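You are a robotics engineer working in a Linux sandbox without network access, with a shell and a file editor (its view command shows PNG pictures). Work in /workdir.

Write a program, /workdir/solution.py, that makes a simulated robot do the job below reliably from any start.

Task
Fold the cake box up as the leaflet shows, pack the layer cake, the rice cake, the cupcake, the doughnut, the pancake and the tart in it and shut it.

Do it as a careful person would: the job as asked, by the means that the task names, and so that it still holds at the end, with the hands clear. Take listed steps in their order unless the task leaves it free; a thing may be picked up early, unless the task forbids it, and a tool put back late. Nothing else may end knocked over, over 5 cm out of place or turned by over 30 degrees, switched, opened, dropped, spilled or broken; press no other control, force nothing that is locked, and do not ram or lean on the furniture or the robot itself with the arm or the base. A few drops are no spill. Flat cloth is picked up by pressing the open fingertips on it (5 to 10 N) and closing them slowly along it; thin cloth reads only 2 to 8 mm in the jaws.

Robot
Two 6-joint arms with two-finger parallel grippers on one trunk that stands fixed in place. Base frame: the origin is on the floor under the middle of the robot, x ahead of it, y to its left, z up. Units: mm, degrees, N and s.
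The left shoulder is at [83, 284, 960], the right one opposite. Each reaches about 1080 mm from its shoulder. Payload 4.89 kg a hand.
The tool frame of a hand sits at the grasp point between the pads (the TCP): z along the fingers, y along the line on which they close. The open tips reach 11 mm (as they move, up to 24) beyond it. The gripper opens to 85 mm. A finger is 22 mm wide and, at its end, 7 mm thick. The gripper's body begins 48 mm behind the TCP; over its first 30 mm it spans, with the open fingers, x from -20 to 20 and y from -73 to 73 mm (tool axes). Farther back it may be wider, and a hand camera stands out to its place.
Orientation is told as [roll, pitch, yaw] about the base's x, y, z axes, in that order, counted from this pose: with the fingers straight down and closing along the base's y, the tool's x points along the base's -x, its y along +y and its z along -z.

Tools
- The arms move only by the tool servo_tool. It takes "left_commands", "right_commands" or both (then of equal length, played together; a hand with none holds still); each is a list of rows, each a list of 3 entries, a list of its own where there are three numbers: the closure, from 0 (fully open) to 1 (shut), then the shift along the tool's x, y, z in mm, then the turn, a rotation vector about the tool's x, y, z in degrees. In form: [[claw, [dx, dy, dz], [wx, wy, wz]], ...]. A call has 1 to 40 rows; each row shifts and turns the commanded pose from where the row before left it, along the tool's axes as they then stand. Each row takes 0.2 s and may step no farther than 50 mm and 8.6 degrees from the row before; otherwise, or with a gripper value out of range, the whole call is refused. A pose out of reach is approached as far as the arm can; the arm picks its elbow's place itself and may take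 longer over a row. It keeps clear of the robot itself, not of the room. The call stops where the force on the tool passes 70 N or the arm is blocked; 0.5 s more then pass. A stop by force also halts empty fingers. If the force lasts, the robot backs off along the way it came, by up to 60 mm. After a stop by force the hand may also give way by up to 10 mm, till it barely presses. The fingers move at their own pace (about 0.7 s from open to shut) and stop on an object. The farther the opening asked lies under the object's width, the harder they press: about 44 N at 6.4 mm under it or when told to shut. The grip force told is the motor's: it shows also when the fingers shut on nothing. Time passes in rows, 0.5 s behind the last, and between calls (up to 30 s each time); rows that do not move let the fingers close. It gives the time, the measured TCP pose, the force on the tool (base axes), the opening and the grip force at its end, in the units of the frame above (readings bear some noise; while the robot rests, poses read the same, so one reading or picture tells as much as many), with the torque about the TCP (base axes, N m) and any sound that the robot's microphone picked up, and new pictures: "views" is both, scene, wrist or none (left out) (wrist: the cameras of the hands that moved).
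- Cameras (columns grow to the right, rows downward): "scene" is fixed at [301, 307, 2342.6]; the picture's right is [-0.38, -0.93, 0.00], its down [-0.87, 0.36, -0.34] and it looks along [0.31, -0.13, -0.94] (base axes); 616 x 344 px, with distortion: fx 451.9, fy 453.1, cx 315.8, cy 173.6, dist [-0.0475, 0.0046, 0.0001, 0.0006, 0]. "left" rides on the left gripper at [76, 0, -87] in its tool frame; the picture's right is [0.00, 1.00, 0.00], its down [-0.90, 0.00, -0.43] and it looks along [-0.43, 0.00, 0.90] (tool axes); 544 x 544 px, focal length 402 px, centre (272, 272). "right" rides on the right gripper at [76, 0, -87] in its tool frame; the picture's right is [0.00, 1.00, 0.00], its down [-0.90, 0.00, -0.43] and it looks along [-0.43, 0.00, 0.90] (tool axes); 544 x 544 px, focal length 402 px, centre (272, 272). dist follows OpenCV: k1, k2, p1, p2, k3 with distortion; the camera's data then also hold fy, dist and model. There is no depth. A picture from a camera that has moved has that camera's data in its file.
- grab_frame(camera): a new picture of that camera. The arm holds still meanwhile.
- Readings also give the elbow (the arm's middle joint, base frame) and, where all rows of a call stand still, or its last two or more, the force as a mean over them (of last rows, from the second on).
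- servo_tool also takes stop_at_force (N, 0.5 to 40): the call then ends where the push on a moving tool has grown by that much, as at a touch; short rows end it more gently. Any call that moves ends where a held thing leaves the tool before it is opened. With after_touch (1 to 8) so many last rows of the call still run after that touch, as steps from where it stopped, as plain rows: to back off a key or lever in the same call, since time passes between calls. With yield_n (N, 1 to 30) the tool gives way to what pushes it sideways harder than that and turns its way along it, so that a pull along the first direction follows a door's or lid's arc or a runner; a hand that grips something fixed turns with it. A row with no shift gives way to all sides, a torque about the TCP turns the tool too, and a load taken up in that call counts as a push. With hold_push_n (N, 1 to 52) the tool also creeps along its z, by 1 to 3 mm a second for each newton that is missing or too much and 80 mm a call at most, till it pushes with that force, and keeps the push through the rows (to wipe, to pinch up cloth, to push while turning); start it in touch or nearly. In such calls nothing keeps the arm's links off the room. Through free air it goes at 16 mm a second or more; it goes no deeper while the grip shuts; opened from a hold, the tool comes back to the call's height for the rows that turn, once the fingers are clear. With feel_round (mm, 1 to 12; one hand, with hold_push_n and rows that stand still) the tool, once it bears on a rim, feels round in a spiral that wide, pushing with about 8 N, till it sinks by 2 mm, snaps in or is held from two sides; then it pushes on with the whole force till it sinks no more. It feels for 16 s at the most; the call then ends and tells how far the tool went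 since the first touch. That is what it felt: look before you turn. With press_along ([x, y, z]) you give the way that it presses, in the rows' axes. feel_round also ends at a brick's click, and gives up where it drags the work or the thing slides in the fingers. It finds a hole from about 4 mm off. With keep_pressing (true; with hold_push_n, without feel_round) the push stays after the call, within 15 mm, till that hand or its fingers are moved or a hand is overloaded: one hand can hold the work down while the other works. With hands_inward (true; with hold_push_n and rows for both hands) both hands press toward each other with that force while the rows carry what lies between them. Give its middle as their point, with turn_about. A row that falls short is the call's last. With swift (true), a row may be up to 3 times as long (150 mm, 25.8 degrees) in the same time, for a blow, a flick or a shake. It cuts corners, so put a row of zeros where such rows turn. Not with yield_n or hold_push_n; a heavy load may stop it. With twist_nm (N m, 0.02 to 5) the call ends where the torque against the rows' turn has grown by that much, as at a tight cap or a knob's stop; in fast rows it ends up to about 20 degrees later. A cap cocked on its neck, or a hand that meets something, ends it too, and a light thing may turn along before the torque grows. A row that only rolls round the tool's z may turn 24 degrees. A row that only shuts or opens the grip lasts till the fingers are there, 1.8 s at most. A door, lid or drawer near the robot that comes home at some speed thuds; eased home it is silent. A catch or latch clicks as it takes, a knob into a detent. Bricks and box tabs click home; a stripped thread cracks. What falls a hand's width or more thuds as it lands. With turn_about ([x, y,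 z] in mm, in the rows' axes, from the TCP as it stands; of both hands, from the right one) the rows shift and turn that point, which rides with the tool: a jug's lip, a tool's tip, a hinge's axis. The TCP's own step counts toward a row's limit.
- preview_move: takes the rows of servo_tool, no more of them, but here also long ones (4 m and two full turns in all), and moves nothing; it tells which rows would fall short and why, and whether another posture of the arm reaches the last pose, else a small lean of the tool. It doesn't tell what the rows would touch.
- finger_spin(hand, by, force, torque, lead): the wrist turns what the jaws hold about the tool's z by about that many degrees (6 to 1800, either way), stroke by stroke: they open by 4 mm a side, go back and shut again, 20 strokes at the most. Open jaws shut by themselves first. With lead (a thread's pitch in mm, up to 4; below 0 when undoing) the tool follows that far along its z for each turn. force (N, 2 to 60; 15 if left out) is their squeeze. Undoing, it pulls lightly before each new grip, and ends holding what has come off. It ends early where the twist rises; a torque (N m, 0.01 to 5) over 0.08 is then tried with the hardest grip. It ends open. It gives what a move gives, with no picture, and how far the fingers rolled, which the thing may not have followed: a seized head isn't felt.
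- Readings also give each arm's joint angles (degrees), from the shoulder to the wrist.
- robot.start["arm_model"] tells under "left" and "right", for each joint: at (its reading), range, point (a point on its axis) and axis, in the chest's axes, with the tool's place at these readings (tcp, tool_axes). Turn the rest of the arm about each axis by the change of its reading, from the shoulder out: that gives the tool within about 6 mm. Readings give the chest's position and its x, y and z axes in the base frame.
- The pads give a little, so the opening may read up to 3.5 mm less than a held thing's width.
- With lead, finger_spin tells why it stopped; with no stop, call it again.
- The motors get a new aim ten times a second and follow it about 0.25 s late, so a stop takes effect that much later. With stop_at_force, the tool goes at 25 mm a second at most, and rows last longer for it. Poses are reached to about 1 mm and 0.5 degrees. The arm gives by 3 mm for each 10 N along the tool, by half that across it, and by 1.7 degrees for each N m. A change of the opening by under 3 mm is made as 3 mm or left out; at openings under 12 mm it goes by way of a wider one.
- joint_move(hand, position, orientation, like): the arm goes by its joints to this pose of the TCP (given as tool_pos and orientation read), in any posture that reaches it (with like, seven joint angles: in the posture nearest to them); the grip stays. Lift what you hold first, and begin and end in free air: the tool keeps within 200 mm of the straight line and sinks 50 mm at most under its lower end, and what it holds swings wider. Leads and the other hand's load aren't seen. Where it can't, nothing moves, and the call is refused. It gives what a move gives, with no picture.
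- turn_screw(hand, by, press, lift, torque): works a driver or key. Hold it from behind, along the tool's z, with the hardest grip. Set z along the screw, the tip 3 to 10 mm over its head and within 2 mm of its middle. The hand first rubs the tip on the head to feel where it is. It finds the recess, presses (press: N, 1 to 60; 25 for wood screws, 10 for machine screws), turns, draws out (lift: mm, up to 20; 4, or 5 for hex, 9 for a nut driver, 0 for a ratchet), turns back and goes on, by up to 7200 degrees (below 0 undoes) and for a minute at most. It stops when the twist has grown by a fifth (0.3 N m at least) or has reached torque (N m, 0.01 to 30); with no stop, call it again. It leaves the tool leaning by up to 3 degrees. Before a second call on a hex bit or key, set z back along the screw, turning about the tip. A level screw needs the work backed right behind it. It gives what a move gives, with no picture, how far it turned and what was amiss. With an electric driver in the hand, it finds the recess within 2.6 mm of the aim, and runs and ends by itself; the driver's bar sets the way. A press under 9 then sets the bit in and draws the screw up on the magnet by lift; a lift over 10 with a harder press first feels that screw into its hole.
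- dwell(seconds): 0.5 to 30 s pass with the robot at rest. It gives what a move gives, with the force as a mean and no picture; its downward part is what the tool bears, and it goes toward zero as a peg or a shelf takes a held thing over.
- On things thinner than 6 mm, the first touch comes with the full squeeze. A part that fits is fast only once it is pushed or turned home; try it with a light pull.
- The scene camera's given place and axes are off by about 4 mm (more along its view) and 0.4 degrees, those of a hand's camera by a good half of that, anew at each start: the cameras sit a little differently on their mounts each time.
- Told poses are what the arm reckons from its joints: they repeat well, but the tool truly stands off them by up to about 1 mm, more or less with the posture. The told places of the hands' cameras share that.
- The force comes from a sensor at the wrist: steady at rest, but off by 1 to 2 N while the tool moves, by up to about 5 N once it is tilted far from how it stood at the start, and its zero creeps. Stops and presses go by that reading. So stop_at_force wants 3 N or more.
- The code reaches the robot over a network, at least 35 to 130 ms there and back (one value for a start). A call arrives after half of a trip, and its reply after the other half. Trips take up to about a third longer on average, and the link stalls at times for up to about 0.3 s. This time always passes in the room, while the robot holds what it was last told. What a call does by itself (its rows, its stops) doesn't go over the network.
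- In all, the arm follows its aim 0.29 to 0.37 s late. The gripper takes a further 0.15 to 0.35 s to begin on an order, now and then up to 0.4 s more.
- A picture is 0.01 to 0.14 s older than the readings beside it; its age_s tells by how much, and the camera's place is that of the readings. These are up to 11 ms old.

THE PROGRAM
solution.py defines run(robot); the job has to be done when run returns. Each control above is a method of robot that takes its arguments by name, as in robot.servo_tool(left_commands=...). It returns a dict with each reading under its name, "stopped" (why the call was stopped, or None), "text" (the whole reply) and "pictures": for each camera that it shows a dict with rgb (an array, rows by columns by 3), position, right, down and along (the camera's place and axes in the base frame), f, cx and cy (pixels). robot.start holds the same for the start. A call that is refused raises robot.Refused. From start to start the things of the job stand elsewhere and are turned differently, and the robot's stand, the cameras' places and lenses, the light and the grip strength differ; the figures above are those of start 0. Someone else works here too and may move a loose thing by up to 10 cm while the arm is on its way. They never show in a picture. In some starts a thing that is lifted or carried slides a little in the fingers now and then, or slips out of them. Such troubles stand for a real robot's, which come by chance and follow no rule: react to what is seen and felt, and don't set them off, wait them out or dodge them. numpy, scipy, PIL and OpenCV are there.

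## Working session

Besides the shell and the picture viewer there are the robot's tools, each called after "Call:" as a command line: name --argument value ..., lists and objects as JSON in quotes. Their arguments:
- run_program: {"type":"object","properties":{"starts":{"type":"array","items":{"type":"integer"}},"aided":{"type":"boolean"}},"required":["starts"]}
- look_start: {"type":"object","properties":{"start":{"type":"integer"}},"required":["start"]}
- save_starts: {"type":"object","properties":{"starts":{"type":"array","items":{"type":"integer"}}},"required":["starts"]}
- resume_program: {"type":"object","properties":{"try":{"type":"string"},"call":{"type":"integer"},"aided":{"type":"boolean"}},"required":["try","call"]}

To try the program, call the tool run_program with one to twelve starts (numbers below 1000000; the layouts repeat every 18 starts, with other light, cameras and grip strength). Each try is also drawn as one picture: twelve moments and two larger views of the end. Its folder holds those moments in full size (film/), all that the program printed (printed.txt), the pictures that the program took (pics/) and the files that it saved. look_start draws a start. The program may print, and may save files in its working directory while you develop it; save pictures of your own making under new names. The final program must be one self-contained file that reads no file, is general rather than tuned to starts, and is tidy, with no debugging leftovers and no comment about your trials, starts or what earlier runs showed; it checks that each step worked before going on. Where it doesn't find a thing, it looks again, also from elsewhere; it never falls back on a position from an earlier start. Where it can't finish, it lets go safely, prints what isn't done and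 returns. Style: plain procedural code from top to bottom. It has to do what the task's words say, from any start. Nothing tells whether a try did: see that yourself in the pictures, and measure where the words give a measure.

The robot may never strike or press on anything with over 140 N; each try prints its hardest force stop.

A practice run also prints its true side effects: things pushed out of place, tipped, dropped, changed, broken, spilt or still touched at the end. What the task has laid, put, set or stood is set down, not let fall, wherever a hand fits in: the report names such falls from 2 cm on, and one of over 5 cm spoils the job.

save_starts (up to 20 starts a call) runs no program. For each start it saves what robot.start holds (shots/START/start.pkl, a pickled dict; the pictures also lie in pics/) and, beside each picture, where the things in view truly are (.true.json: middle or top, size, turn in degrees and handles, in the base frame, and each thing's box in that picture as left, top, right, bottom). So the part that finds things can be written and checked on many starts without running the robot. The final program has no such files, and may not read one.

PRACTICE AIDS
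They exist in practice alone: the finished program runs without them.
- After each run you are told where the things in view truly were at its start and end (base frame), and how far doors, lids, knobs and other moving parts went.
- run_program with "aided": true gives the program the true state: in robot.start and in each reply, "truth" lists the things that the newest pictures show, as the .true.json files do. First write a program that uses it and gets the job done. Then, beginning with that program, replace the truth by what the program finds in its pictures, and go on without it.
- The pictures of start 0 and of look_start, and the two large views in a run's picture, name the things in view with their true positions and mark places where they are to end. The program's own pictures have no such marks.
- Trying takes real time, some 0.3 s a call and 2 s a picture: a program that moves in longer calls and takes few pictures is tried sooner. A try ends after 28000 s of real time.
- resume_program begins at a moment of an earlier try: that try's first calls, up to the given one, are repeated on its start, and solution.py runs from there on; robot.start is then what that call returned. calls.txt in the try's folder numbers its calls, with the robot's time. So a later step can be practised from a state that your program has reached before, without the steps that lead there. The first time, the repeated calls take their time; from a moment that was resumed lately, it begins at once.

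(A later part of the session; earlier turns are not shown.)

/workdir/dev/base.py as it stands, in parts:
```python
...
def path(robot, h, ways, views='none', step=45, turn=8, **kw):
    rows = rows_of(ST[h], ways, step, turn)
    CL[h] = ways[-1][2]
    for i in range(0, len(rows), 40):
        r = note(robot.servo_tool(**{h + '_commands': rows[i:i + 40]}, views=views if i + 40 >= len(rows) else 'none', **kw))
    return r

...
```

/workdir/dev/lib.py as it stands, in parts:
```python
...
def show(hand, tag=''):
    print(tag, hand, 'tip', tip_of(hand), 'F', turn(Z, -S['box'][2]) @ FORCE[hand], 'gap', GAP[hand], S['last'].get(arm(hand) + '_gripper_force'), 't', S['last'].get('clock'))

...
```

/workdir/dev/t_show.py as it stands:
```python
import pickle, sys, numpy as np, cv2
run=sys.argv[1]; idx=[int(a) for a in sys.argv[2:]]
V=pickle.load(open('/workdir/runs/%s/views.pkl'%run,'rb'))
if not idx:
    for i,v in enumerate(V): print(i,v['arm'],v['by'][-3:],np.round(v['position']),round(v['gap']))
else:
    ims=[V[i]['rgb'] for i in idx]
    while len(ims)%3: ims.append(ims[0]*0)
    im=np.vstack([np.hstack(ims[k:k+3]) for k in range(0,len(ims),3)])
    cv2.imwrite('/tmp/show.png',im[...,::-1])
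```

```bash
cd /workdir; cat dev/p4_pack.py dev/p5_run.py dev/debug.py dev/mk.sh
```

```text
# ---------------------------------------------------------------- packing

def find_cake(name, views):
    """Where the cake is.  If the views do not show it, they are replaced by views from other places."""
    for station in ((380, 660), (520, 720), (240, 720), (450, 560), (140, 620), None):
        spot = spot_cake(views, name, np.arange(state['edge'], 1120, 2), np.arange(-750, 750, 2.0))
        if spot is not None:
            return spot
        if station:
            views[:] = survey(*station)
    raise Stuck('the %s was not found' % name)


def plan_rows(spots):
    """Each cake's hand and its x in that hand's row.  The widest goes in the middle.  A cake that can
    only be reached with a slanting hand goes to the far side, where the hand clears the near wall."""
    halfway, plan = np.median([spot[1] for spot in spots.values()]), {}
    for hand in 'FL':
        row = sorted(spots, key=lambda name: END[hand] * (spots[name][1] - halfway) < 0)[:3]
        middle = max(row, key=lambda name: CAKES[name][1])
        row.remove(middle)
        near, far = sorted(row, key=lambda name: not in_reach(hand, at(HOVER * Z, leaning(hand, 0, 0, 10), 0, spots[name] * [1, 1, 0])))
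        plan[near], plan[far] = (hand, CAKES[near][0] / 2 - 75), (hand, 75 - CAKES[far][0] / 2)
        plan[middle] = (hand, (CAKES[near][0] - CAKES[far][0]) / 2)
    return plan


def plan_grasp(hand, name, spot, x):
    """The most upright grasp in reach: its frame on the table, its axes, the width in the jaws and the place in the box."""
    length, width = CAKES[name][:2]
    if length == width and in_tray(spot):
        ways = [(state['box'][2], width)]
    elif length == width:
        ways = [(np.degrees(np.arctan2(spot[1] - END[hand] * 420, spot[0] - 60)), width)]
    else:
        ways = [(spot[2], width), (spot[2] + 90, length)][:2 if length < 48 else 1]
    for ahead in (0, 10, 20, 30, 40):
        for yaw, across in ways:
            frame, axes = np.array([spot[0], spot[1], (yaw + 90) % 180 - 90]), leaning(hand, 0, 0, ahead)
            place = np.array([x, across / 2 - 48 if hand == 'F' else (60 if abs(x) < 20 else 52) - across / 2, 0])
            if in_reach(hand, at(CARRY * Z, axes, 0, frame)) and in_reach(hand, at(place + CARRY * Z, axes, 0)):
                return frame, axes, across, place
    raise Stuck('the %s is out of reach' % name)


def in_tray(spot):
    return (np.abs(in_box([spot[0], spot[1], 0])[:2]) < [96, 81]).all()


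def hover(hand, frame, axes, opening):
    """The waypoint for a look at what lies under the frame's origin."""
    return first_in_reach(hand, [at(HOVER * Z, turn(turn(Z, -frame[2]) @ Y, -ahead) @ axes, opening, frame) for ahead in (0, 5, 10, 15)])


def close_in(hand, name, spot, x):
    """Brings the open fingers right over the cake, and follows it if it has been moved.  Gives where it is, or None."""
    seen_near = lambda spot: spot_cake([look(hand)], name, spot[0] + np.arange(-130, 131), spot[1] + np.arange(-130, 131),
                                       foot=3 if in_tray(spot) else 10)
    apart = lambda one, another: np.inf if another is None else np.linalg.norm(one[:2] - another[:2])
    for attempt in range(4):
        frame, axes, across, _ = plan_grasp(hand, name, spot, x)
        go(hand, hover(hand, frame, axes, across + 16))
        aimed, spot = spot, seen_near(spot)
        if spot is None:
            return None
        if apart(aimed, spot) < 25:
            frame, axes, across, _ = plan_grasp(hand, name, spot, x)
            go(hand, *[at(z * Z, axes, across + 16, frame) for z in (120, 62, 62)], step=25)
            if (attempt and apart(aimed, spot) < 4) or apart(spot, seen_near(spot)) < 7:
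                return spot
            go(hand, here(hand, 50 * Z))


def pick(hand, name, spot, x):
    """Lifts the cake in a grip too light to dent it.  Gives the fingertips' places for it in the box and where it was, or None."""
    frame, axes, across, place = plan_grasp(hand, name, spot, x)
    above = lambda z, opening=across + 16: at(z * Z, axes, opening, frame)
    touch(hand, above(-3), push=3)
    low = tip_of(hand)[2]
    foot = 3 if in_tray(spot) else low + lowest(axes)[2]
    height = max(foot + CAKES[name][3], low + 2)
    if foot > 15 or height > foot + CAKES[name][2] - 8:
        return None
    for squash in SQUASH + 0.8 * np.arange(4):
        go(hand, *[above(height, across + 3)] * 5)
        go(hand, *[above(height, across - squash)] * 8)
        wait(1.5)
        if holding(hand, 0.35):
            break
    go(hand, above(CARRY, asked[hand]), step=12)
    if holding(hand):
        return (place + (3 + height - foot) * Z, axes, state['box']), (height * Z, axes, frame)


def way_to_row(hand, x):
    """A low way into the box: straight over the front wall, or round the lid's far side and over the side wall."""
    corners = [(x, -130)] if hand == 'F' else [(128, 330), (128, 230), (128, 70)]
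    return [first_in_reach(hand, [at(np.array([*corner, CARRY + 2 * ahead]), leaning(hand, 0, 0, ahead), asked[hand]) for ahead in (0, 10, 20, 30)])
            for corner in corners if END[hand] * (tip_of(hand)[1] - corner[1]) > 0]


def set_down(hand, way, tip, axes, frame):
    """Carries the cake along the way and lowers it onto a place.  False if it slipped out or met something."""
    over = lambda z: at(np.array([*tip[:2], z]), axes, asked[hand], frame)
    if move({hand: way + [over(CARRY)]}) and holding(hand) and not touch(hand, over(tip[2] + 14), step=5, push=4):
        held = holding(hand)
        touch(hand, over(tip[2] - 0.5), step=1.5, push=3)
        return held
    return False


def carry(hand, name, spot, x):
    """Takes the cake to its place, or back if that is blocked.  True if it was set down in the box."""
    places, stands = pick(hand, name, spot, x), False
    if places:
        state['carrying'], way = hand, way_to_row(hand, x)
        stands = set_down(hand, way, *places[0])
        if not stands and holding(hand):
            back = [here(hand, (CARRY - tip_of(hand)[2]) * Z)] + way[::-1]
            if not set_down(hand, back, *places[1]) and holding(hand):
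                raise Stuck('there is no room to set the %s down' % name)
        state['carrying'] = None
        go(hand, *[here(hand, opening=asked[hand] + 8)] * 6)
    go(hand, here(hand, 45 * Z), step=12)
    return stands


def pack_cake(name, spot, hand, x):
    """A cake that slipped from the fingers is taken up again, wherever it came to lie."""
    for attempt in range(8):
        move({other(hand): [viewpoint(other(hand), -330 * END[hand], 390)]})
        seen = close_in(hand, name, spot, x)
        stands = seen is not None and carry(hand, name, seen, x)
        place = plan_grasp(hand, name, spot if seen is None else seen, x)[3]
        move({hand: [here(hand, (HOVER - tip_of(hand)[2]) * Z, 60)] * 2})
        views = [look(hand), *locate('tray').values()]
        goal = placed(place, state['box'])
        spot = spot_cake(views, name, goal[0] + np.arange(-50, 51), goal[1] + np.arange(-50, 51), foot=3)
        spot = find_cake(name, views) if spot is None else spot
        if stands and np.abs(spot[:2] - goal[:2]).max() < 9 + 3 * attempt:
            break
    if not in_tray(spot):
        raise Stuck('the %s would not go into the box' % name)
    state['packed'].append(in_box([spot[0], spot[1], state['table']]))


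def pack_cakes():
    views = []
    spots = {name: find_cake(name, views) for name in CAKES}
    plan = plan_rows(spots)
    locate('tray')
    for name, spot in spots.items():
        pack_cake(name, spot, *plan[name])


# ---------------------------------------------------------------- shutting

def on_lid(angle, distance, flap=0, down=0):
    """A point on the outer face of the lid, tipped forward on the upright back wall, or that far down its flap."""
    way = lambda a: np.array([0, cos(a), sin(a)])
    return (np.array([0, 81.5, 1.5]) + 48.2 * way(91) + distance * way(91 + angle)
            + down * way(91 + angle + flap) + 1.5 * way(1 + angle + flap))


def over_back_edge(angle, distance=48, z=32, spare=0):
    """The waypoint that has one finger on the lid and the other behind the back wall."""
    top, rear = on_lid(angle, distance), np.array([0, 83.0, z])
    lean = np.degrees(np.arctan2(top[2] - rear[2], rear[1] - top[1]))
    return at((top + rear) / 2 + spare * np.array([0, 0.75, 0.75]), leaning('L', lean), np.linalg.norm(rear - top) + spare)


def tip_lid_over():
    """One hand braces the front wall while the other brings the lid over, till its flap hangs before that wall."""
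    brace = lambda y, z: at(np.array([0, y, z]), leaning('F', 45), 0)
    back = lambda angle, distance: finger('L', behind_lid(angle, distance), 45, -7)
    go('F', brace(-140, 110), brace(-120, 20), brace(-90, 20))
    go('L', back(45, 350), back(15, 290), back(18, 176))
    go('L', *[back(a, np.interp(a, [50, 85], [176, 110])) for a in range(25, 91, 5)])
    go('L', *[finger('L', on_lid(a, 55), np.interp(a, [10, 70], [45, 20]), -7) for a in range(5, 61, 5)], step=5)
    go('L', over_back_edge(58, 50, 34, 4), over_back_edge(58, 50, 34), step=2)
    go('L', over_back_edge(62, 48, 34), over_back_edge(68), step=3)
    go('F', brace(-140, 20))


def tuck_flap():
    """Bends the flap in behind the front wall while the lid comes down, and presses the lid home."""
    def push(angle, flap, down, higher):
        point = on_lid(angle, 153, flap, down)
        return at(np.array([0, point[1] - 11, max(point[2] + higher, 58)]), leaning('F', 0, 90), 0)

    go('F', at(np.array([0, -150, 75]), leaning('F', 0, 90), 0))
    go('F', *[push(68, flap, 38, np.interp(flap, [75, 100], [-8, 2])) for flap in (48, 75, 90, 100, 106, 106)], step=3)
    for angle in (72, 76, 80):
        move({'L': [over_back_edge(angle + 2, 48, 30)], 'F': [push(angle, 100, 28, 0)]}, step=3)
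    move({'L': [over_back_edge(angle, 48, 30) for angle in (86, 90, 93, 93)], 'F': [here('F', -1.5 * Y)]}, step=3)
    go('F', here('F', -15 * Y), step=5)
    press = lambda y, z: at(np.array([0, y, z]), leaning('F', 15, 90), 0)
    go('F', press(-100, 100), press(-58, 90))
    touch('F', press(-58, 49), push=15)
    let_go('L')
    wait(2)
    go('F', here('F', 11 * Z), step=3)
    let_go('F')


def lid_is_shut():
    """Measures the lid's height from the shift of its print between two pictures."""
    move({'L': [viewpoint('L', 330, 390)]})
    views = []
    for y in (-100, 40):
        move({'F': [viewpoint('F', y, 340)] * 2})
        views.append(look('F'))

    def match(z):
        points = placed(grid(np.arange(-70, 70.0), np.arange(-65, 0.0), z), state['box'])
        return np.corrcoef([colours_at(view, points)[0][..., 1].ravel() for view in views])[0, 1]

    height = max(range(10, 130), key=match)
    state['lid'] = (height, match(height))
    return 42 <= height <= 54 and match(height) > 0.7


def shut_lid():
    for attempt in range(3):
        locate('tray')
        tip_lid_over()
        tuck_flap()
        wait(5)
        if lid_is_shut():
            return
    raise Stuck('the lid would not stay shut')


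# ---------------------------------------------------------------- the job

def withdraw():
    """Sets down what is carried, opens the fingers and backs both hands off."""
    state['pinned'] = None
    for hand in 'FL':
        if state['carrying'] == hand:
            touch(hand, here(hand, (state['table'] + 25 - aim[hand][0][2]) * Z), step=4)
            state['carrying'] = None
        opening = min(gap[hand] + 12 * (gap[hand] > 3), OPEN)
        move({hand: [here(hand, opening=opening)] * 5 + [here(hand, -100 * aim[hand][1][:, 2], opening)]}, step=15)


def bring_blank_to_edge():
    find_blank()
    calibrate()
    feel_table_edge()
    slide_blank(map_boards())


def run(robot):
    state['robot'] = robot
    take_stock(robot.start)
    steps = [('bringing the flat box to hand', bring_blank_to_edge), ('folding the sides and ears', fold_sides_and_ears),
             ('locking the front wall', lock_front), ('raising the lid', raise_lid),
             ('folding the wings and flap', crease_wings_and_flap), ('pushing the box onto the table', push_onto_table),
             ('packing the cakes', pack_cakes), ('shutting the box', shut_lid)]
    for number, (_, step) in enumerate(steps):
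        try:
            step()
        except (Stuck, robot.Refused) as trouble:
            print('Stopped: %s. Not done: %s.' % (trouble, ', '.join(name for name, _ in steps[number:])))
            return withdraw()
    print('The box is folded, packed and shut.')


# ======== development aids ========
import pickle, traceback
np.set_printoptions(precision=1, suppress=True, linewidth=200)
TR = {}
LOG = open('log.txt', 'w')
FULL = open('trace.txt', 'w')
_note = note
def note(reply):
    for t in reply.get('truth') or []:
        TR[t['name'].replace('cake box ', '')] = t
    state['last'] = reply
    for l in reply['text'].split('\n'):
        if not l.startswith(('stopped in row', 'left_', 'right_', 'clock', 'chest', 'left joints', 'right joints', 'taken', 'stops so far')) or (l.startswith('stopped') and 'as was asked' not in l and 'left the tool' not in l):
            print('   !', l[:200], file=FULL)
    _note(reply)
    if state['box'] is not None and 'clock' in reply and asked:
        who = [f.name for f in traceback.extract_stack()[-7:-1] if f.name not in ('g', 'move', 'go', 'run', 'resumed')][-2:]
        print(state['calls'], reply['clock'], '/'.join(w[:10] for w in who), true_box(), *['%s%s%s g%.1f/%.1f' % (h, tip_of(h), force_on(h), gap[h], squeeze[h]) for h in 'FL'], angles(), file=LOG, flush=True)
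    return reply

def true_box():
    b = TR.get('cake box')
    return np.array([b['centre'][0], b['centre'][1] * state['side'], (state['side'] * b['yaw'] + 90) % 180 - 90], float) if b else np.zeros(3)

def angles():
    sh = lambda n: ''.join(w[0] for w in n.split()[2:])
    return ' '.join('%s=%.0f' % (sh(t['name']), t['now']) for t in sorted(state['last'].get('truth') or [], key=lambda t: t['name']) if 'now' in t and abs(t['now']) > 1.5)

QUIET = set()
def traced(name, text=None, grab=None):
    f = globals()[name]
    def g(*a, **k):
        r = f(*a, **k)
        if grab and TR:
            note(state['robot'].grab_frame(camera=grab))
        print('%s #%d' % (name[:9], state['calls']), text(r, *a, **k) if text else '', file=FULL, flush=True)
        return r
    globals()[name] = g

def staged(name):
    f = globals()[name]
    def g(*a, **k):
        r = f(*a, **k)
        print('STATE after', name, 'call', state['calls'], 't', state['last'].get('clock'), repr(dict(side=state['side'], edge=round(float(state['edge'] or 0), 1), box=np.round(state['box'], 1).tolist(), mount={k: np.round(v, 2).tolist() for k, v in mount.items()}, table={k: np.round(v).tolist() for k, v in table_colour.items()})), file=open('states.txt', 'a'))
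        return r
    globals()[name] = g

VIEWS = []
_look = look
def look(hand):
    v = _look(hand)
    VIEWS.append(dict({k: x for k, x in v.items() if k not in ('rgb', 'clear')}, rgb=state['last']['pictures'][arm(hand)]['rgb'], gap=gap[hand], side=state['side'], truth=dict(TR), box=state['box'], mount=dict(mount), table=dict(table_colour), by=[f.name for f in traceback.extract_stack()[-7:-1] if f.name != 'g']))
    return v

_fit = fit_box
def fit_box(*a, **k):
    r = _fit(*a, **k)
    state['share'] = r[1]
    state['fit'] = r[0]
    return r

class Counted:
    def __init__(self, robot): self.robot = robot; state['calls'] = 0
    def __getattr__(self, name):
        f = getattr(self.robot, name)
        if not callable(f) or name == 'Refused': return f
        def g(**k):
            state['calls'] += 1
            return f(**k)
        return g

traced('calibrate', lambda r: '%s %.2f L%s R%s' % (state['box'] - true_box(), state['share'], mount['left'], mount['right']))
traced('feel_table_edge', lambda r: '%.1f' % state['edge'])
traced('locate', lambda r, stage: '%s %s err%s %.2f %s' % (stage, state['box'], state['box'] - true_box(), state['share'], angles() if stage != 'tray' or not state.get('tray') else '', ) + str(state.update(tray=stage == 'tray') or ''))
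traced('hold', lambda r, h, *a: '%s shift%s %.2f' % (h, state['fit'] - state['box'], state['share']))
traced('pry_up', lambda r, h, hinge, *a: 'miss%s low%.1f' % (r[0] - hinge, r[1]))
traced('bore', lambda r, *a: '%.1f %s' % (r, angles()))
traced('press_tabs_home', lambda r: angles())
traced('pinch_front', lambda r: '%.1f %s %s' % (gap['F'], force_on('F'), angles()))
def cake_err(r, name):
    t = TR.get(name)
    if r is None or not t: return str(r)
    return '%s err%s yaw%.0f' % (r, r[:2] - np.array(t['centre'][:2]) * [1, state['side']], (r[2] - state['side'] * t['yaw'] + 90) % 180 - 90)
_spot = spot_cake
def spot_cake(views, name, xs, ys, **k):
    r = _spot(views, name, xs, ys, **k)
    if len(xs) <= 261 and xs[1] - xs[0] < 1.5: print('  seen', name[:5], cake_err(r, name), '%.2f' % state['score'], file=FULL)
    state['spot'] = r
    return r
traced('pick', lambda r, hand, name, *a: '%s %s %s gap%.1f sq%.1f' % (name, hand, r and (r[0][0], r[1][0][2].round(1)), gap[hand], squeeze[hand]))
traced('pack_cake', lambda r, name, *a: '%s true%s' % (name, name in TR and (in_box(np.array(TR[name]['centre']) * [1, state['side'], 1]) - [*state['packed'][-1][:2], 0], TR[name]['tilt'], TR[name]['yaw'])))
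traced('holding', lambda r, hand, *a: '%s sq%.1f gap%.1f' % (r, squeeze[hand], gap[hand]))
_like = likeness
def likeness(view, points, kind):
    r = _like(view, points, kind)
    if kind == 'card': print('card', r.mean(), file=FULL)
    return r
traced('set_down', lambda r, hand, *a: '%s %s' % (r, tip_of(hand)))
traced('lid_is_shut', lambda r: '%s %s %s' % (r, state['lid'], angles()))
traced('tip_lid_over', lambda r: angles())
traced('tuck_flap', lambda r: angles())
traced('withdraw', lambda r: angles())
for name in ('slide_blank', 'fold_sides_and_ears', 'lock_front', 'crease_wings_and_flap', 'raise_lid', 'push_onto_table', 'pack_cakes'):
    if name in globals(): staged(name)

def restore(robot, d, calls=0):
    state['calls'] = calls
    state.update(robot=robot, side=d['side'], edge=d['edge'], box=np.array(d['box']))
    mount.update({k: np.array(v) for k, v in d['mount'].items()})
    table_colour.update({k: np.array(v, np.float32) for k, v in d['table'].items()})
    take_stock(robot.dwell(seconds=0.5))

_run = run
def run(robot):
    try:
        (resumed if 'resumed' in globals() else _run)(Counted(robot))
    except Stuck as e:
        print('STUCK', e, [f.name for f in traceback.extract_tb(e.__traceback__) if f.name != 'g'][2:], angles(), tip_of('F'), tip_of('L'))
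    finally:
        pickle.dump(VIEWS, open('views.pkl', 'wb'))
#!/bin/bash
# mk.sh [extra files...] : builds solution.py from the parts
cd /workdir; cat dev/p[0-9]_*.py "$@" > solution.py; (cd /tmp; python3 -c "exec(open(\"/workdir/solution.py\").read())") && wc -l solution.py
```

```bash
cd /workdir; tail -70 runs/058_start39/trace.txt; cat runs/058_start39/printed.txt; python3 dev/t_show.py 058_start39 | tail -70
```

```text
bore #141 1.1 fw=89 iw=86 lfe=90 ls=90 rbe=95 rfe=90 rs=90 wt=93
card 0.0
locate #154 tray [641.8 -49.5  -0.5] err[-0.2  0.5  0.5] 0.12 fw=89 iw=86 rfe=90 wt=93
hold #158 F shift[ 1.7  0.9 -0. ] 0.84
pry_up #163 miss[0.4 0.  0. ] low-7.1
bore #167 3.9 bw=35 lbe=96 rbe=94 rlw=100 rs=90
pry_up #172 miss[2.3 0.  0. ] low0.3
bore #176 4.2 bw=35 lbe=96 llw=99 rbe=94 rlw=100 rs=90
pry_up #181 miss[ 0.  -0.6  0. ] low0.2
bore #185 3.9 bw=35 lbe=96 llw=99 lf=49 rbe=94 rlw=100 rs=90
locate #194 tray [643.4 -53.   -0.5] err[-0.6  0.   0.5] 0.29 
locate #200 tray [706.6 -50.    1.3] err[-0.4 -0.   0.3] 0.55 
locate #206 tray [707.  -50.5   1.3] err[-0.  -0.5  0.3] 0.13 
  seen layer [ 773.1 -440.   129. ] err[1.1 0. ] yaw0 0.97
  seen layer [ 773.1 -439.   129. ] err[1.1 1. ] yaw0 0.92
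holding #215 True sq1.9 gap31.3
holding #216 True sq2.1 gap31.3
pick #216 layer cake F (array([-53., -31.,  15.]), np.float64(22.1)) gap31.3 sq2.1
holding #217 True sq2.0 gap31.3
holding #218 True sq1.7 gap31.3
set_down #219 True [-53.5 -30.6  16.3]
locate #226 tray [706.5 -49.8   1.4] err[-0.5  0.2  0.4] 0.81 
  seen layer [654.3 -83.1   3. ] err[ 1.3 -1.1] yaw2 0.96
pack_cake #226 layer cake true(array([-1.3,  1.1, 18. ]), 0, 179.0)
  seen rice  [ 806.1 -422.    21. ] err[-156.9 -997. ] yaw62 0.64
  seen rice  None 0.55
locate #236 tray [706.5 -50.2   1.2] err[-0.5 -0.2  0.2] 0.16 
  seen rice  None 0.55
  seen rice  [ 751.1 -425.    75. ] err[ -211.9 -1000. ] yaw-64 0.61
  seen rice  None 0.55
  seen rice  [ 738.1 -440.    45. ] err[ -224.9 -1015. ] yaw86 0.56
  seen rice  None 0.55
  seen rice  None 0.55
locate #254 tray [706.6 -50.2   1.2] err[-0.4 -0.2  0.2] 0.14 
  seen rice  None 0.55
  seen rice  [ 811.1 -422.    81. ] err[-151.9 -997. ] yaw-58 0.72
  seen rice  [ 786.1 -404.    96. ] err[-176.9 -979. ] yaw-43 0.61
  seen rice  [ 773.1 -449.    78. ] err[ -189.9 -1024. ] yaw-61 0.64
  seen rice  [ 751.1 -443.    96. ] err[ -211.9 -1018. ] yaw-43 0.67
  seen rice  None 0.55
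locate #274 tray [706.3 -50.    1.2] err[-0.7 -0.   0.2] 0.83 
  seen rice  None 0.55
  seen rice  [ 737.1 -441.    45. ] err[ -225.9 -1016. ] yaw86 0.57
  seen rice  None 0.55
  seen rice  [ 767.1 -467.    54. ] err[ -195.9 -1042. ] yaw-85 0.56
  seen rice  [ 737.1 -450.   135. ] err[ -225.9 -1025. ] yaw-4 0.64
  seen rice  [ 766.1 -457.    48. ] err[ -196.9 -1032. ] yaw89 0.65
locate #291 tray [706.1 -50.5   1.2] err[-0.9 -0.5  0.2] 0.04 
  seen rice  None 0.55
  seen rice  [ 737.1 -443.    48. ] err[ -225.9 -1018. ] yaw89 0.71
  seen rice  None 0.55
locate #301 tray [706.4 -49.8   1.2] err[-0.6  0.2  0.2] 0.14 
  seen rice  None 0.55
  seen rice  [ 737.1 -450.   135. ] err[ -225.9 -1025. ] yaw-4 0.69
  seen rice  [ 766.1 -457.    48. ] err[ -196.9 -1032. ] yaw89 0.65
  seen rice  None 0.55
locate #313 tray [706.6 -50.2   1.3] err[-0.4 -0.2  0.3] 0.85 
  seen rice  None 0.55
  seen rice  [ 768.1 -457.    57. ] err[ -194.9 -1032. ] yaw-82 0.55
  seen rice  [ 739.1 -443.    45. ] err[ -223.9 -1018. ] yaw86 0.70
  seen rice  [ 767.1 -468.    57. ] err[ -195.9 -1043. ] yaw-82 0.59
  seen rice  [ 737.1 -450.   135. ] err[ -225.9 -1025. ] yaw-4 0.66
locate #327 tray [706.4 -49.9   1.2] err[-0.6  0.1  0.2] 0.14 
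  seen rice  None 0.55
  seen rice  [ 769.1 -457.    57. ] err[ -193.9 -1032. ] yaw-82 0.56
  seen rice  [ 739.1 -449.   135. ] err[ -223.9 -1024. ] yaw-4 0.74
  seen rice  None 0.55
locate #339 tray [706.5 -50.    1.3] err[-0.5 -0.   0.3] 0.82 
  seen rice  None 0.55
withdraw #341 fw=89 iw=86 llw=99 lf=49 rfe=90 rlw=100 wt=93
Stopped: the rice cake would not go into the box. Not done: packing the cakes, shutting the box.
28 right ['hold', 'locate', 'look_over_box'] [ 553.  166. 1131.] 85
29 right ['run', 'crease_wings_and_flap', 'hold'] [ 552.  165. 1132.] 85
30 left ['push_onto_table', 'locate', 'look_over_box'] [ 554.  -97. 1130.] 85
31 right ['push_onto_table', 'locate', 'look_over_box'] [ 556.  165. 1130.] 85
32 left ['push_onto_table', 'locate', 'look_over_box'] [ 615. -103. 1130.] 85
33 right ['push_onto_table', 'locate', 'look_over_box'] [ 615.  158. 1130.] 85
34 left ['pack_cakes', 'find_cake', 'survey'] [ 576. -380. 1219.] 85
35 right ['pack_cakes', 'find_cake', 'survey'] [ 578.  382. 1218.] 85
36 left ['pack_cakes', 'locate', 'look_over_box'] [ 617. -102. 1130.] 85
37 right ['pack_cakes', 'locate', 'look_over_box'] [ 611.  158. 1131.] 85
38 left ['pack_cake', 'close_in', '<lambda>'] [ 724. -382. 1008.] 50
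39 left ['pack_cake', 'close_in', '<lambda>'] [ 726. -381.  911.] 50
40 left ['run', 'pack_cakes', 'pack_cake'] [ 579.  -84. 1009.] 60
41 left ['pack_cake', 'locate', 'look_over_box'] [ 618. -104. 1130.] 85
42 right ['pack_cake', 'locate', 'look_over_box'] [ 611.  157. 1131.] 85
43 left ['pack_cake', 'close_in', '<lambda>'] [ 801. -392. 1007.] 50
44 left ['pack_cake', 'close_in', '<lambda>'] [ 736. -449. 1008.] 50
45 left ['run', 'pack_cakes', 'pack_cake'] [ 736. -449. 1008.] 60
46 left ['pack_cake', 'locate', 'look_over_box'] [ 615. -102. 1128.] 85
47 right ['pack_cake', 'locate', 'look_over_box'] [ 610.  159. 1131.] 85
48 left ['pack_cake', 'close_in', '<lambda>'] [ 749. -363. 1008.] 50
49 left ['pack_cake', 'close_in', '<lambda>'] [ 732. -497.  910.] 50
50 left ['pack_cake', 'close_in', '<lambda>'] [ 732. -497. 1008.] 50
51 left ['pack_cake', 'close_in', '<lambda>'] [ 685. -494.  910.] 50
52 left ['pack_cake', 'close_in', '<lambda>'] [ 686. -494. 1008.] 50
53 left ['run', 'pack_cakes', 'pack_cake'] [ 686. -494. 1008.] 60
54 left ['pack_cake', 'locate', 'look_over_box'] [ 616. -102. 1132.] 85
55 right ['pack_cake', 'locate', 'look_over_box'] [ 611.  158. 1131.] 85
56 left ['pack_cake', 'find_cake', 'survey'] [ 577. -381. 1220.] 85
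57 right ['pack_cake', 'find_cake', 'survey'] [ 576.  380. 1219.] 85
58 left ['pack_cake', 'close_in', '<lambda>'] [ 814. -413. 1008.] 50
59 left ['pack_cake', 'close_in', '<lambda>'] [ 800. -496. 1008.] 50
60 left ['pack_cake', 'close_in', '<lambda>'] [ 779. -328. 1008.] 50
61 left ['pack_cake', 'close_in', '<lambda>'] [ 759. -522. 1008.] 50
62 left ['pack_cake', 'close_in', '<lambda>'] [ 743. -367.  911.] 50
63 left ['run', 'pack_cakes', 'pack_cake'] [ 743. -367. 1009.] 60
64 left ['pack_cake', 'locate', 'look_over_box'] [ 617. -102. 1132.] 85
65 right ['pack_cake', 'locate', 'look_over_box'] [ 610.  158. 1130.] 85
66 left ['pack_cake', 'close_in', '<lambda>'] [ 721. -502. 1008.] 50
67 left ['pack_cake', 'close_in', '<lambda>'] [ 685. -495.  910.] 50
68 left ['pack_cake', 'close_in', '<lambda>'] [ 684. -494. 1009.] 50
69 left ['pack_cake', 'close_in', '<lambda>'] [ 724. -529. 1008.] 50
70 left ['pack_cake', 'close_in', '<lambda>'] [ 684. -396. 1008.] 50
71 left ['run', 'pack_cakes', 'pack_cake'] [ 684. -396. 1008.] 60
72 left ['pack_cake', 'locate', 'look_over_box'] [ 617. -102. 1130.] 85
73 right ['pack_cake', 'locate', 'look_over_box'] [ 610.  158. 1130.] 85
74 left ['pack_cake', 'close_in', '<lambda>'] [ 719. -516. 1008.] 50
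75 left ['pack_cake', 'close_in', '<lambda>'] [ 688. -500. 1008.] 50
76 left ['run', 'pack_cakes', 'pack_cake'] [ 688. -500. 1008.] 60
77 left ['pack_cake', 'locate', 'look_over_box'] [ 617. -102. 1131.] 85
78 right ['pack_cake', 'locate', 'look_over_box'] [ 609.  158. 1130.] 85
79 left ['pack_cake', 'close_in', '<lambda>'] [ 719. -526. 1008.] 50
80 left ['pack_cake', 'close_in', '<lambda>'] [ 684. -397. 1008.] 50
81 left ['pack_cake', 'close_in', '<lambda>'] [ 718. -514. 1009.] 50
82 left ['run', 'pack_cakes', 'pack_cake'] [ 717. -514. 1008.] 60
83 left ['pack_cake', 'locate', 'look_over_box'] [ 618. -102. 1130.] 85
84 right ['pack_cake', 'locate', 'look_over_box'] [ 609.  158. 1130.] 85
85 left ['pack_cake', 'close_in', '<lambda>'] [ 689. -391. 1008.] 50
86 left ['pack_cake', 'close_in', '<lambda>'] [ 729. -521. 1008.] 50
87 left ['pack_cake', 'close_in', '<lambda>'] [ 687. -497. 1008.] 50
88 left ['pack_cake', 'close_in', '<lambda>'] [ 726. -532. 1008.] 50
89 left ['run', 'pack_cakes', 'pack_cake'] [ 726. -532. 1008.] 60
90 left ['pack_cake', 'locate', 'look_over_box'] [ 619. -102. 1130.] 85
91 right ['pack_cake', 'locate', 'look_over_box'] [ 610.  158. 1130.] 85
92 left ['pack_cake', 'close_in', '<lambda>'] [ 690. -392. 1009.] 50
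93 left ['pack_cake', 'close_in', '<lambda>'] [ 729. -520. 1008.] 50
94 left ['pack_cake', 'close_in', '<lambda>'] [ 687. -395. 1008.] 50
95 left ['run', 'pack_cakes', 'pack_cake'] [ 687. -395. 1008.] 60
96 left ['pack_cake', 'locate', 'look_over_box'] [ 618. -100. 1130.] 85
97 right ['pack_cake', 'locate', 'look_over_box'] [ 609.  159. 1130.] 85
```

```bash
cd /workdir; cat dev/t_show.py; python3 dev/t_show.py 058_start39 34 35 38 43 44 49 | tail -3
```

```text
import pickle, sys, numpy as np, cv2
run=sys.argv[1]; idx=[int(a) for a in sys.argv[2:]]
V=pickle.load(open('/workdir/runs/%s/views.pkl'%run,'rb'))
if not idx:
    for i,v in enumerate(V): print(i,v['arm'],v['by'][-3:],np.round(v['position']),round(v['gap']))
else:
    ims=[V[i]['rgb'] for i in idx]
    while len(ims)%3: ims.append(ims[0]*0)
    im=np.vstack([np.hstack(ims[k:k+3]) for k in range(0,len(ims),3)])
    cv2.imwrite('/tmp/show.png',im[...,::-1])
```

View /tmp/show.png

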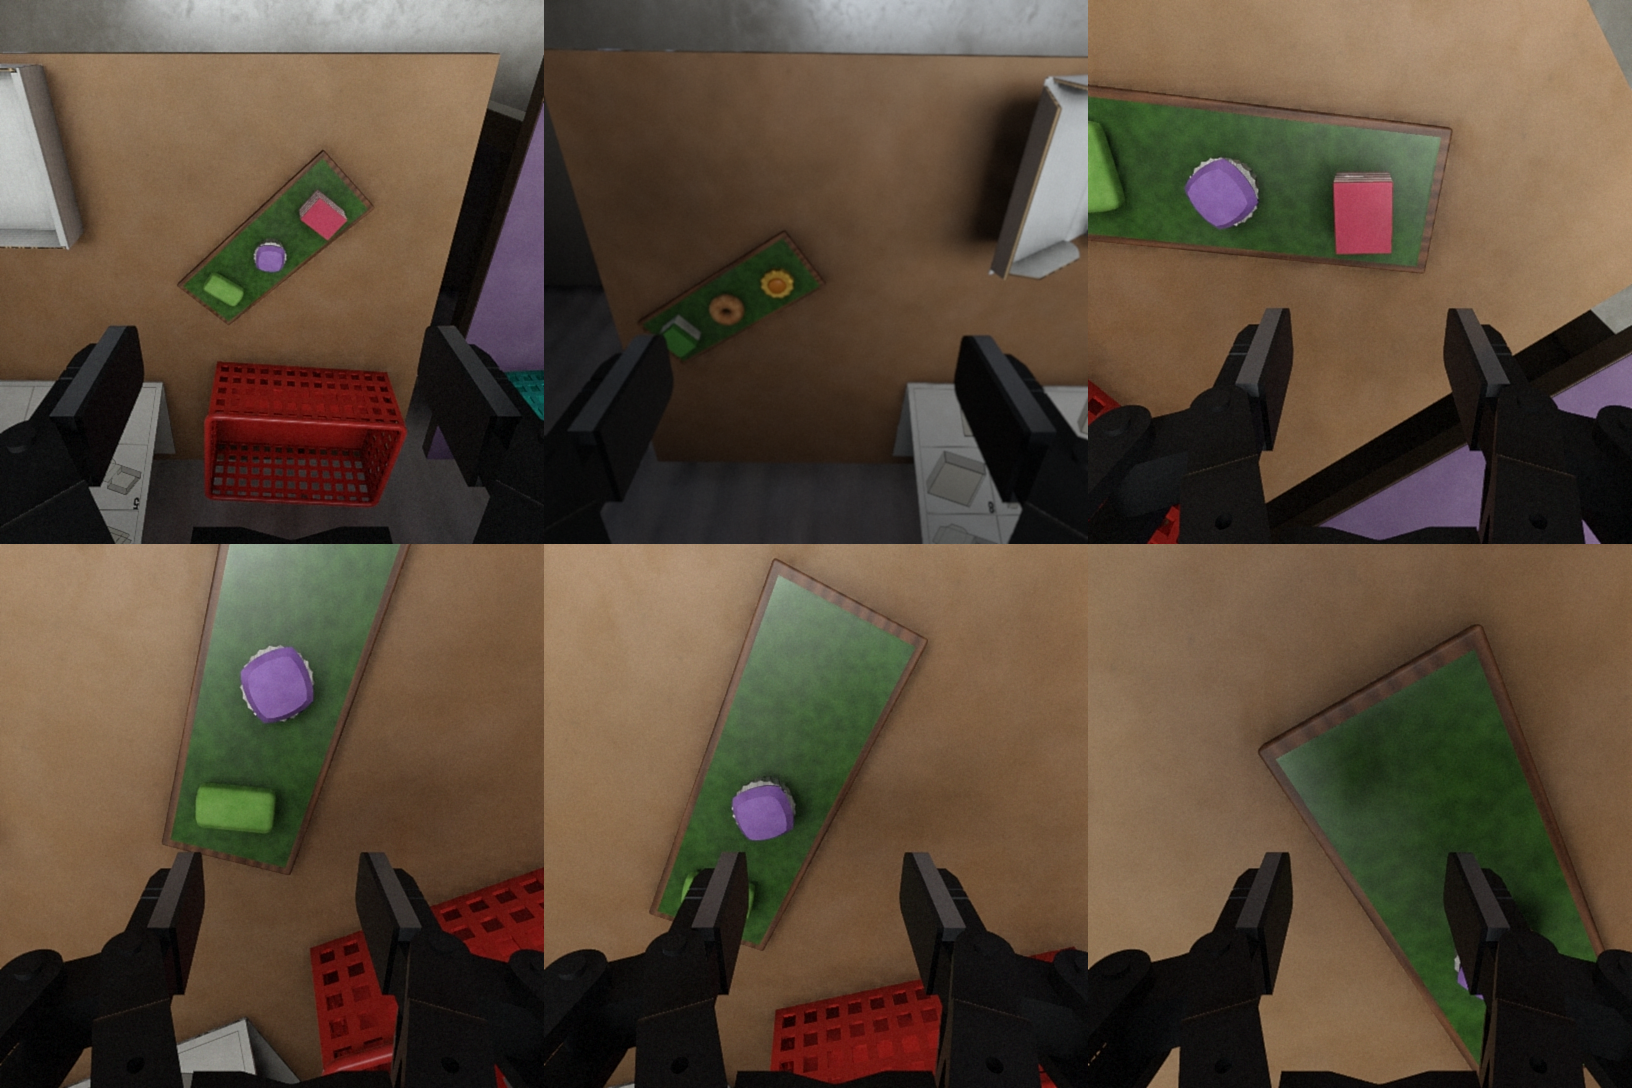

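```bash
cd /workdir; ls runs/*/views.pkl | wc -l; du -sh runs; nproc; ls dev; cat > dev/t_eval.py <<'EOF'
import pickle, glob, sys, numpy as np
from multiprocessing import Pool
src=''.join(open('/workdir/dev/'+f).read() for f in ('p1_head.py','p2_vision.py'))
def load(v,G):
    G['state']['side']=v['side']; G['mount'].update(v['mount']); G['table_colour'].update(v['table']); G['state']['box']=v['box']
    rows,columns=np.indices(v['rgb'].shape[:2]); cx,cy=v['centre']+0.5
    fingers=(rows>cy+44)&(np.abs(columns-cx)>1.5*v['gap']-15)
    return dict(v,rgb=G['cv2'].GaussianBlur(v['rgb'].astype(np.float32),(0,0),0.7),clear=(~fingers).astype(np.float32))
def job(path):
    G={}; exec(src,G); G['cv2'].setNumThreads(1)
    V=pickle.load(open(path,'rb')); out=[]
    truth={}
    for i,v in enumerate(V):
        if v['by'][-1]!='survey' or not v['table']: continue
        w=load(v,G)
        first=next((u['truth'] for u in V[i:] if all(n in u['truth'] for n in G['CAKES'])),v['truth'])
        for name in G['CAKES']:
            t=v['truth'].get(name) or first.get(name)
            if not t: continue
            r=G['spot_cake']([w],name,np.arange(600,1120,2.),np.arange(-750,750,2.))
            p=np.array(t['centre'][:2])*[1,v['side']]
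            px=G['pixels_of'](w,np.array([*p,780.]))
            vis=(0<px).all() and (px<543).all() and w['clear'][int(px[1]),int(px[0])]>0
            out.append((path.split('/')[-2],i,name,vis,None if r is None else float(np.linalg.norm(r[:2]-p)),float(G['state']['score'])))
    return out
if __name__=='__main__':
    paths=[p for p in sorted(glob.glob('/workdir/runs/*/views.pkl')) if p.split('/')[-2][:3] in ('049','051','054','056','058')]
    with Pool(4) as P: R=sum(P.map(job,paths),[])
    pickle.dump(R,open('/tmp/eval.pkl','wb'))
    for name in sorted({r[2] for r in R}):
        rs=[r for r in R if r[2]==name]
        tp=sorted(r[5] for r in rs if r[4] is not None and r[4]<15)
        fp=[(r[0],r[1],round(r[5],2),r[3]) for r in rs if r[4] is not None and r[4]>=15]
        miss=[(r[0],r[1]) for r in rs if r[4] is None and r[3]]
        print(name,len(tp),np.round(tp[:8],2),np.round(np.median(tp),2),'\n  FP',fp,'\n  miss',miss)
EOF
time python3 dev/t_eval.py
```

```text
75
5.2G	runs
2
base.py
data.py
debug.py
exp_grip.py
exp_grip2.py
exp_grip3.py
exp_grip4.py
geom.py
handrect.py
lay.py
lg.sh
lib.py
mk.sh
p1_head.py
p2_vision.py
p3_fold.py
p4_pack.py
p5_run.py
rect.py
res.py
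run1.py
steps.py
t_blank.py
t_cake.py
t_cake2.py
t_col.py
t_edge.py
t_out.py
t_reach.py
t_set.py
t_show.py
views.py
cupcake 100 [0.66 0.86 0.87 0.88 0.88 0.88 0.88 0.89] 0.91 
  FP [('049_start6', 84, 0.65, np.False_), ('049_start6', 98, 0.65, np.False_), ('049_start6', 102, 0.61, np.False_), ('049_start6', 112, 0.65, np.False_), ('049_start6', 116, 0.61, np.False_)] 
  miss []
doughnut 93 [0.56 0.62 0.62 0.77 0.78 0.78 0.8  0.81] 0.88 
  FP [] 
  miss []
layer cake 98 [0.87 0.87 0.88 0.88 0.88 0.89 0.89 0.89] 0.91 
  FP [] 
  miss []
pancake 85 [0.55 0.56 0.57 0.57 0.57 0.58 0.59 0.6 ] 0.84 
  FP [('049_start2', 8, 0.55, np.False_), ('049_start2', 58, 0.6, np.False_), ('051_start2', 8, 0.58, np.False_), ('051_start2', 33, 0.57, np.False_), ('058_start38', 8, 0.61, np.False_), ('058_start48', 34, 0.62, np.True_)] 
  miss [('049_start6', 82), ('049_start6', 86), ('049_start6', 88), ('049_start6', 90), ('049_start6', 96), ('049_start6', 100), ('049_start6', 102), ('049_start6', 110), ('049_start6', 114), ('049_start6', 116)]
rice cake 84 [0.69 0.74 0.75 0.75 0.76 0.76 0.77 0.78] 0.86 
  FP [('049_start6', 98, 0.58, np.False_), ('054_start27', 8, 0.55, np.False_), ('054_start27', 34, 0.56, np.False_), ('056_start16', 9, 0.56, np.False_), ('056_start16', 35, 0.6, np.False_), ('058_start39', 8, 0.6, np.False_), ('058_start39', 34, 0.56, np.False_), ('058_start39', 56, 0.57, np.False_), ('058_start40', 8, 0.64, np.False_), ('058_start48', 34, 0.65, np.False_)] 
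  miss [('049_start2', 62), ('049_start2', 66), ('049_start2', 67), ('058_start62', 9)]
tart 99 [0.63 0.71 0.74 0.75 0.75 0.76 0.77 0.78] 0.86 
  FP [] 
  miss []
real	1m52.465s
user	3m27.722s
sys	0m9.754s
```

```bash
cd /workdir; python3 - <<'EOF'
import pickle, numpy as np
R=pickle.load(open('/tmp/eval.pkl','rb'))
for n in ('pancake','rice cake','doughnut','tart','cupcake'):
    print(n,[(r[0][2:],r[1],round(r[5],2),bool(r[3])) for r in R if r[2]==n and r[4] is not None and r[4]<15 and r[5]<0.76])
EOF
grep -n "seen panca\|seen rice" runs/058_start48/trace.txt runs/058_start38/trace.txt runs/058_start62/trace.txt; python3 - <<'EOF'
import pickle, cv2, numpy as np
ims=[]
for r,i in (('058_start48',34),('058_start48',35),('058_start38',8),('058_start62',9),('058_start40',8),('056_start16',35)):
    ims.append(pickle.load(open('/workdir/runs/%s/views.pkl'%r,'rb'))[i]['rgb'])
cv2.imwrite('/tmp/show.png',np.vstack([np.hstack(ims[:3]),np.hstack(ims[3:])])[...,::-1])
EOF
```

```text
pancake [('9_start2', 33, 0.57, False), ('9_start2', 49, 0.56, False), ('9_start2', 60, 0.73, True), ('9_start2', 62, 0.74, True), ('9_start2', 64, 0.68, True), ('9_start6', 91, 0.75, True), ('9_start6', 104, 0.57, True), ('9_start6', 118, 0.55, True), ('1_start12', 33, 0.6, True), ('4_start21', 8, 0.66, True), ('4_start21', 34, 0.68, True), ('4_start21', 36, 0.64, True), ('4_start21', 38, 0.75, True), ('6_start16', 9, 0.57, False), ('6_start16', 35, 0.59, False), ('8_start38', 34, 0.6, False), ('8_start48', 8, 0.63, True), ('8_start49', 8, 0.74, True), ('8_start56', 8, 0.62, False), ('8_start56', 34, 0.58, False)]
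rice cake [('9_start8', 9, 0.74, True), ('1_start8', 9, 0.75, True), ('6_start9', 9, 0.75, True), ('8_start41', 8, 0.76, True), ('8_start62', 35, 0.69, True)]
doughnut [('9_start6', 87, 0.56, False), ('9_start6', 101, 0.62, False), ('9_start6', 115, 0.62, False)]
tart [('9_start2', 65, 0.63, False), ('1_start12', 34, 0.75, True), ('8_start49', 9, 0.71, True), ('8_start49', 35, 0.74, True), ('8_start49', 37, 0.75, True)]
cupcake [('9_start6', 88, 0.66, False)]
runs/058_start48/trace.txt:50:  seen rice  [744.3 500.  108. ] err[0.3 2. ] yaw1 0.64
runs/058_start48/trace.txt:51:  seen rice  [743.3 501.  108. ] err[-0.7  3. ] yaw1 0.73
runs/058_start48/trace.txt:59:  seen rice  [655.9 -28.    3. ] err[0.9 0. ] yaw2 0.96
runs/058_start48/trace.txt:83:  seen panca [ 950.3 -330.    78. ] err[0.3 0. ] yaw1 0.95
runs/058_start48/trace.txt:84:  seen panca [ 950.3 -331.    78. ] err[ 0.3 -1. ] yaw1 0.84
runs/058_start48/trace.txt:92:  seen panca [758.4 -92.4 177. ] err[2.4 3.6] yaw-4 0.90
runs/058_start38/trace.txt:50:  seen rice  [747.9 428.   21. ] err[-0.1  0. ] yaw-1 0.95
runs/058_start38/trace.txt:51:  seen rice  [740.9 425.   21. ] err[-7.1 -3. ] yaw-1 0.69
runs/058_start38/trace.txt:52:  seen rice  [747.9 428.   21. ] err[-0.1  0. ] yaw-1 0.95
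runs/058_start38/trace.txt:60:  seen rice  [702.4 -62.9   0. ] err[-0.6 -0.9] yaw0 0.95
runs/058_start38/trace.txt:84:  seen panca [ 927.9 -552.    30. ] err[0.9 0. ] yaw-1 0.95
runs/058_start38/trace.txt:85:  seen panca [ 927.9 -552.    30. ] err[0.9 0. ] yaw-1 0.92
runs/058_start38/trace.txt:93:  seen panca [ 804.6 -131.9    0. ] err[0.6 0.1] yaw0 0.87
runs/058_start62/trace.txt:50:  seen rice  [878.2 502.  168. ] err[-0.8  0. ] yaw0 0.92
runs/058_start62/trace.txt:51:  seen rice  None 0.55
runs/058_start62/trace.txt:52:  seen rice  [878.2 501.  168. ] err[-0.8 -1. ] yaw0 0.78
runs/058_start62/trace.txt:60:  seen rice  [751.  -23.6   0. ] err[ 0.  -0.6] yaw0 0.93
runs/058_start62/trace.txt:84:  seen panca [ 808.2 -347.   165. ] err[ 1.2 -2. ] yaw0 0.94
runs/058_start62/trace.txt:85:  seen panca [ 807.2 -346.   165. ] err[ 0.2 -1. ] yaw0 0.59
runs/058_start62/trace.txt:93:  seen panca [852.6 -92.    0. ] err[0.6 0. ] yaw0 0.89
```

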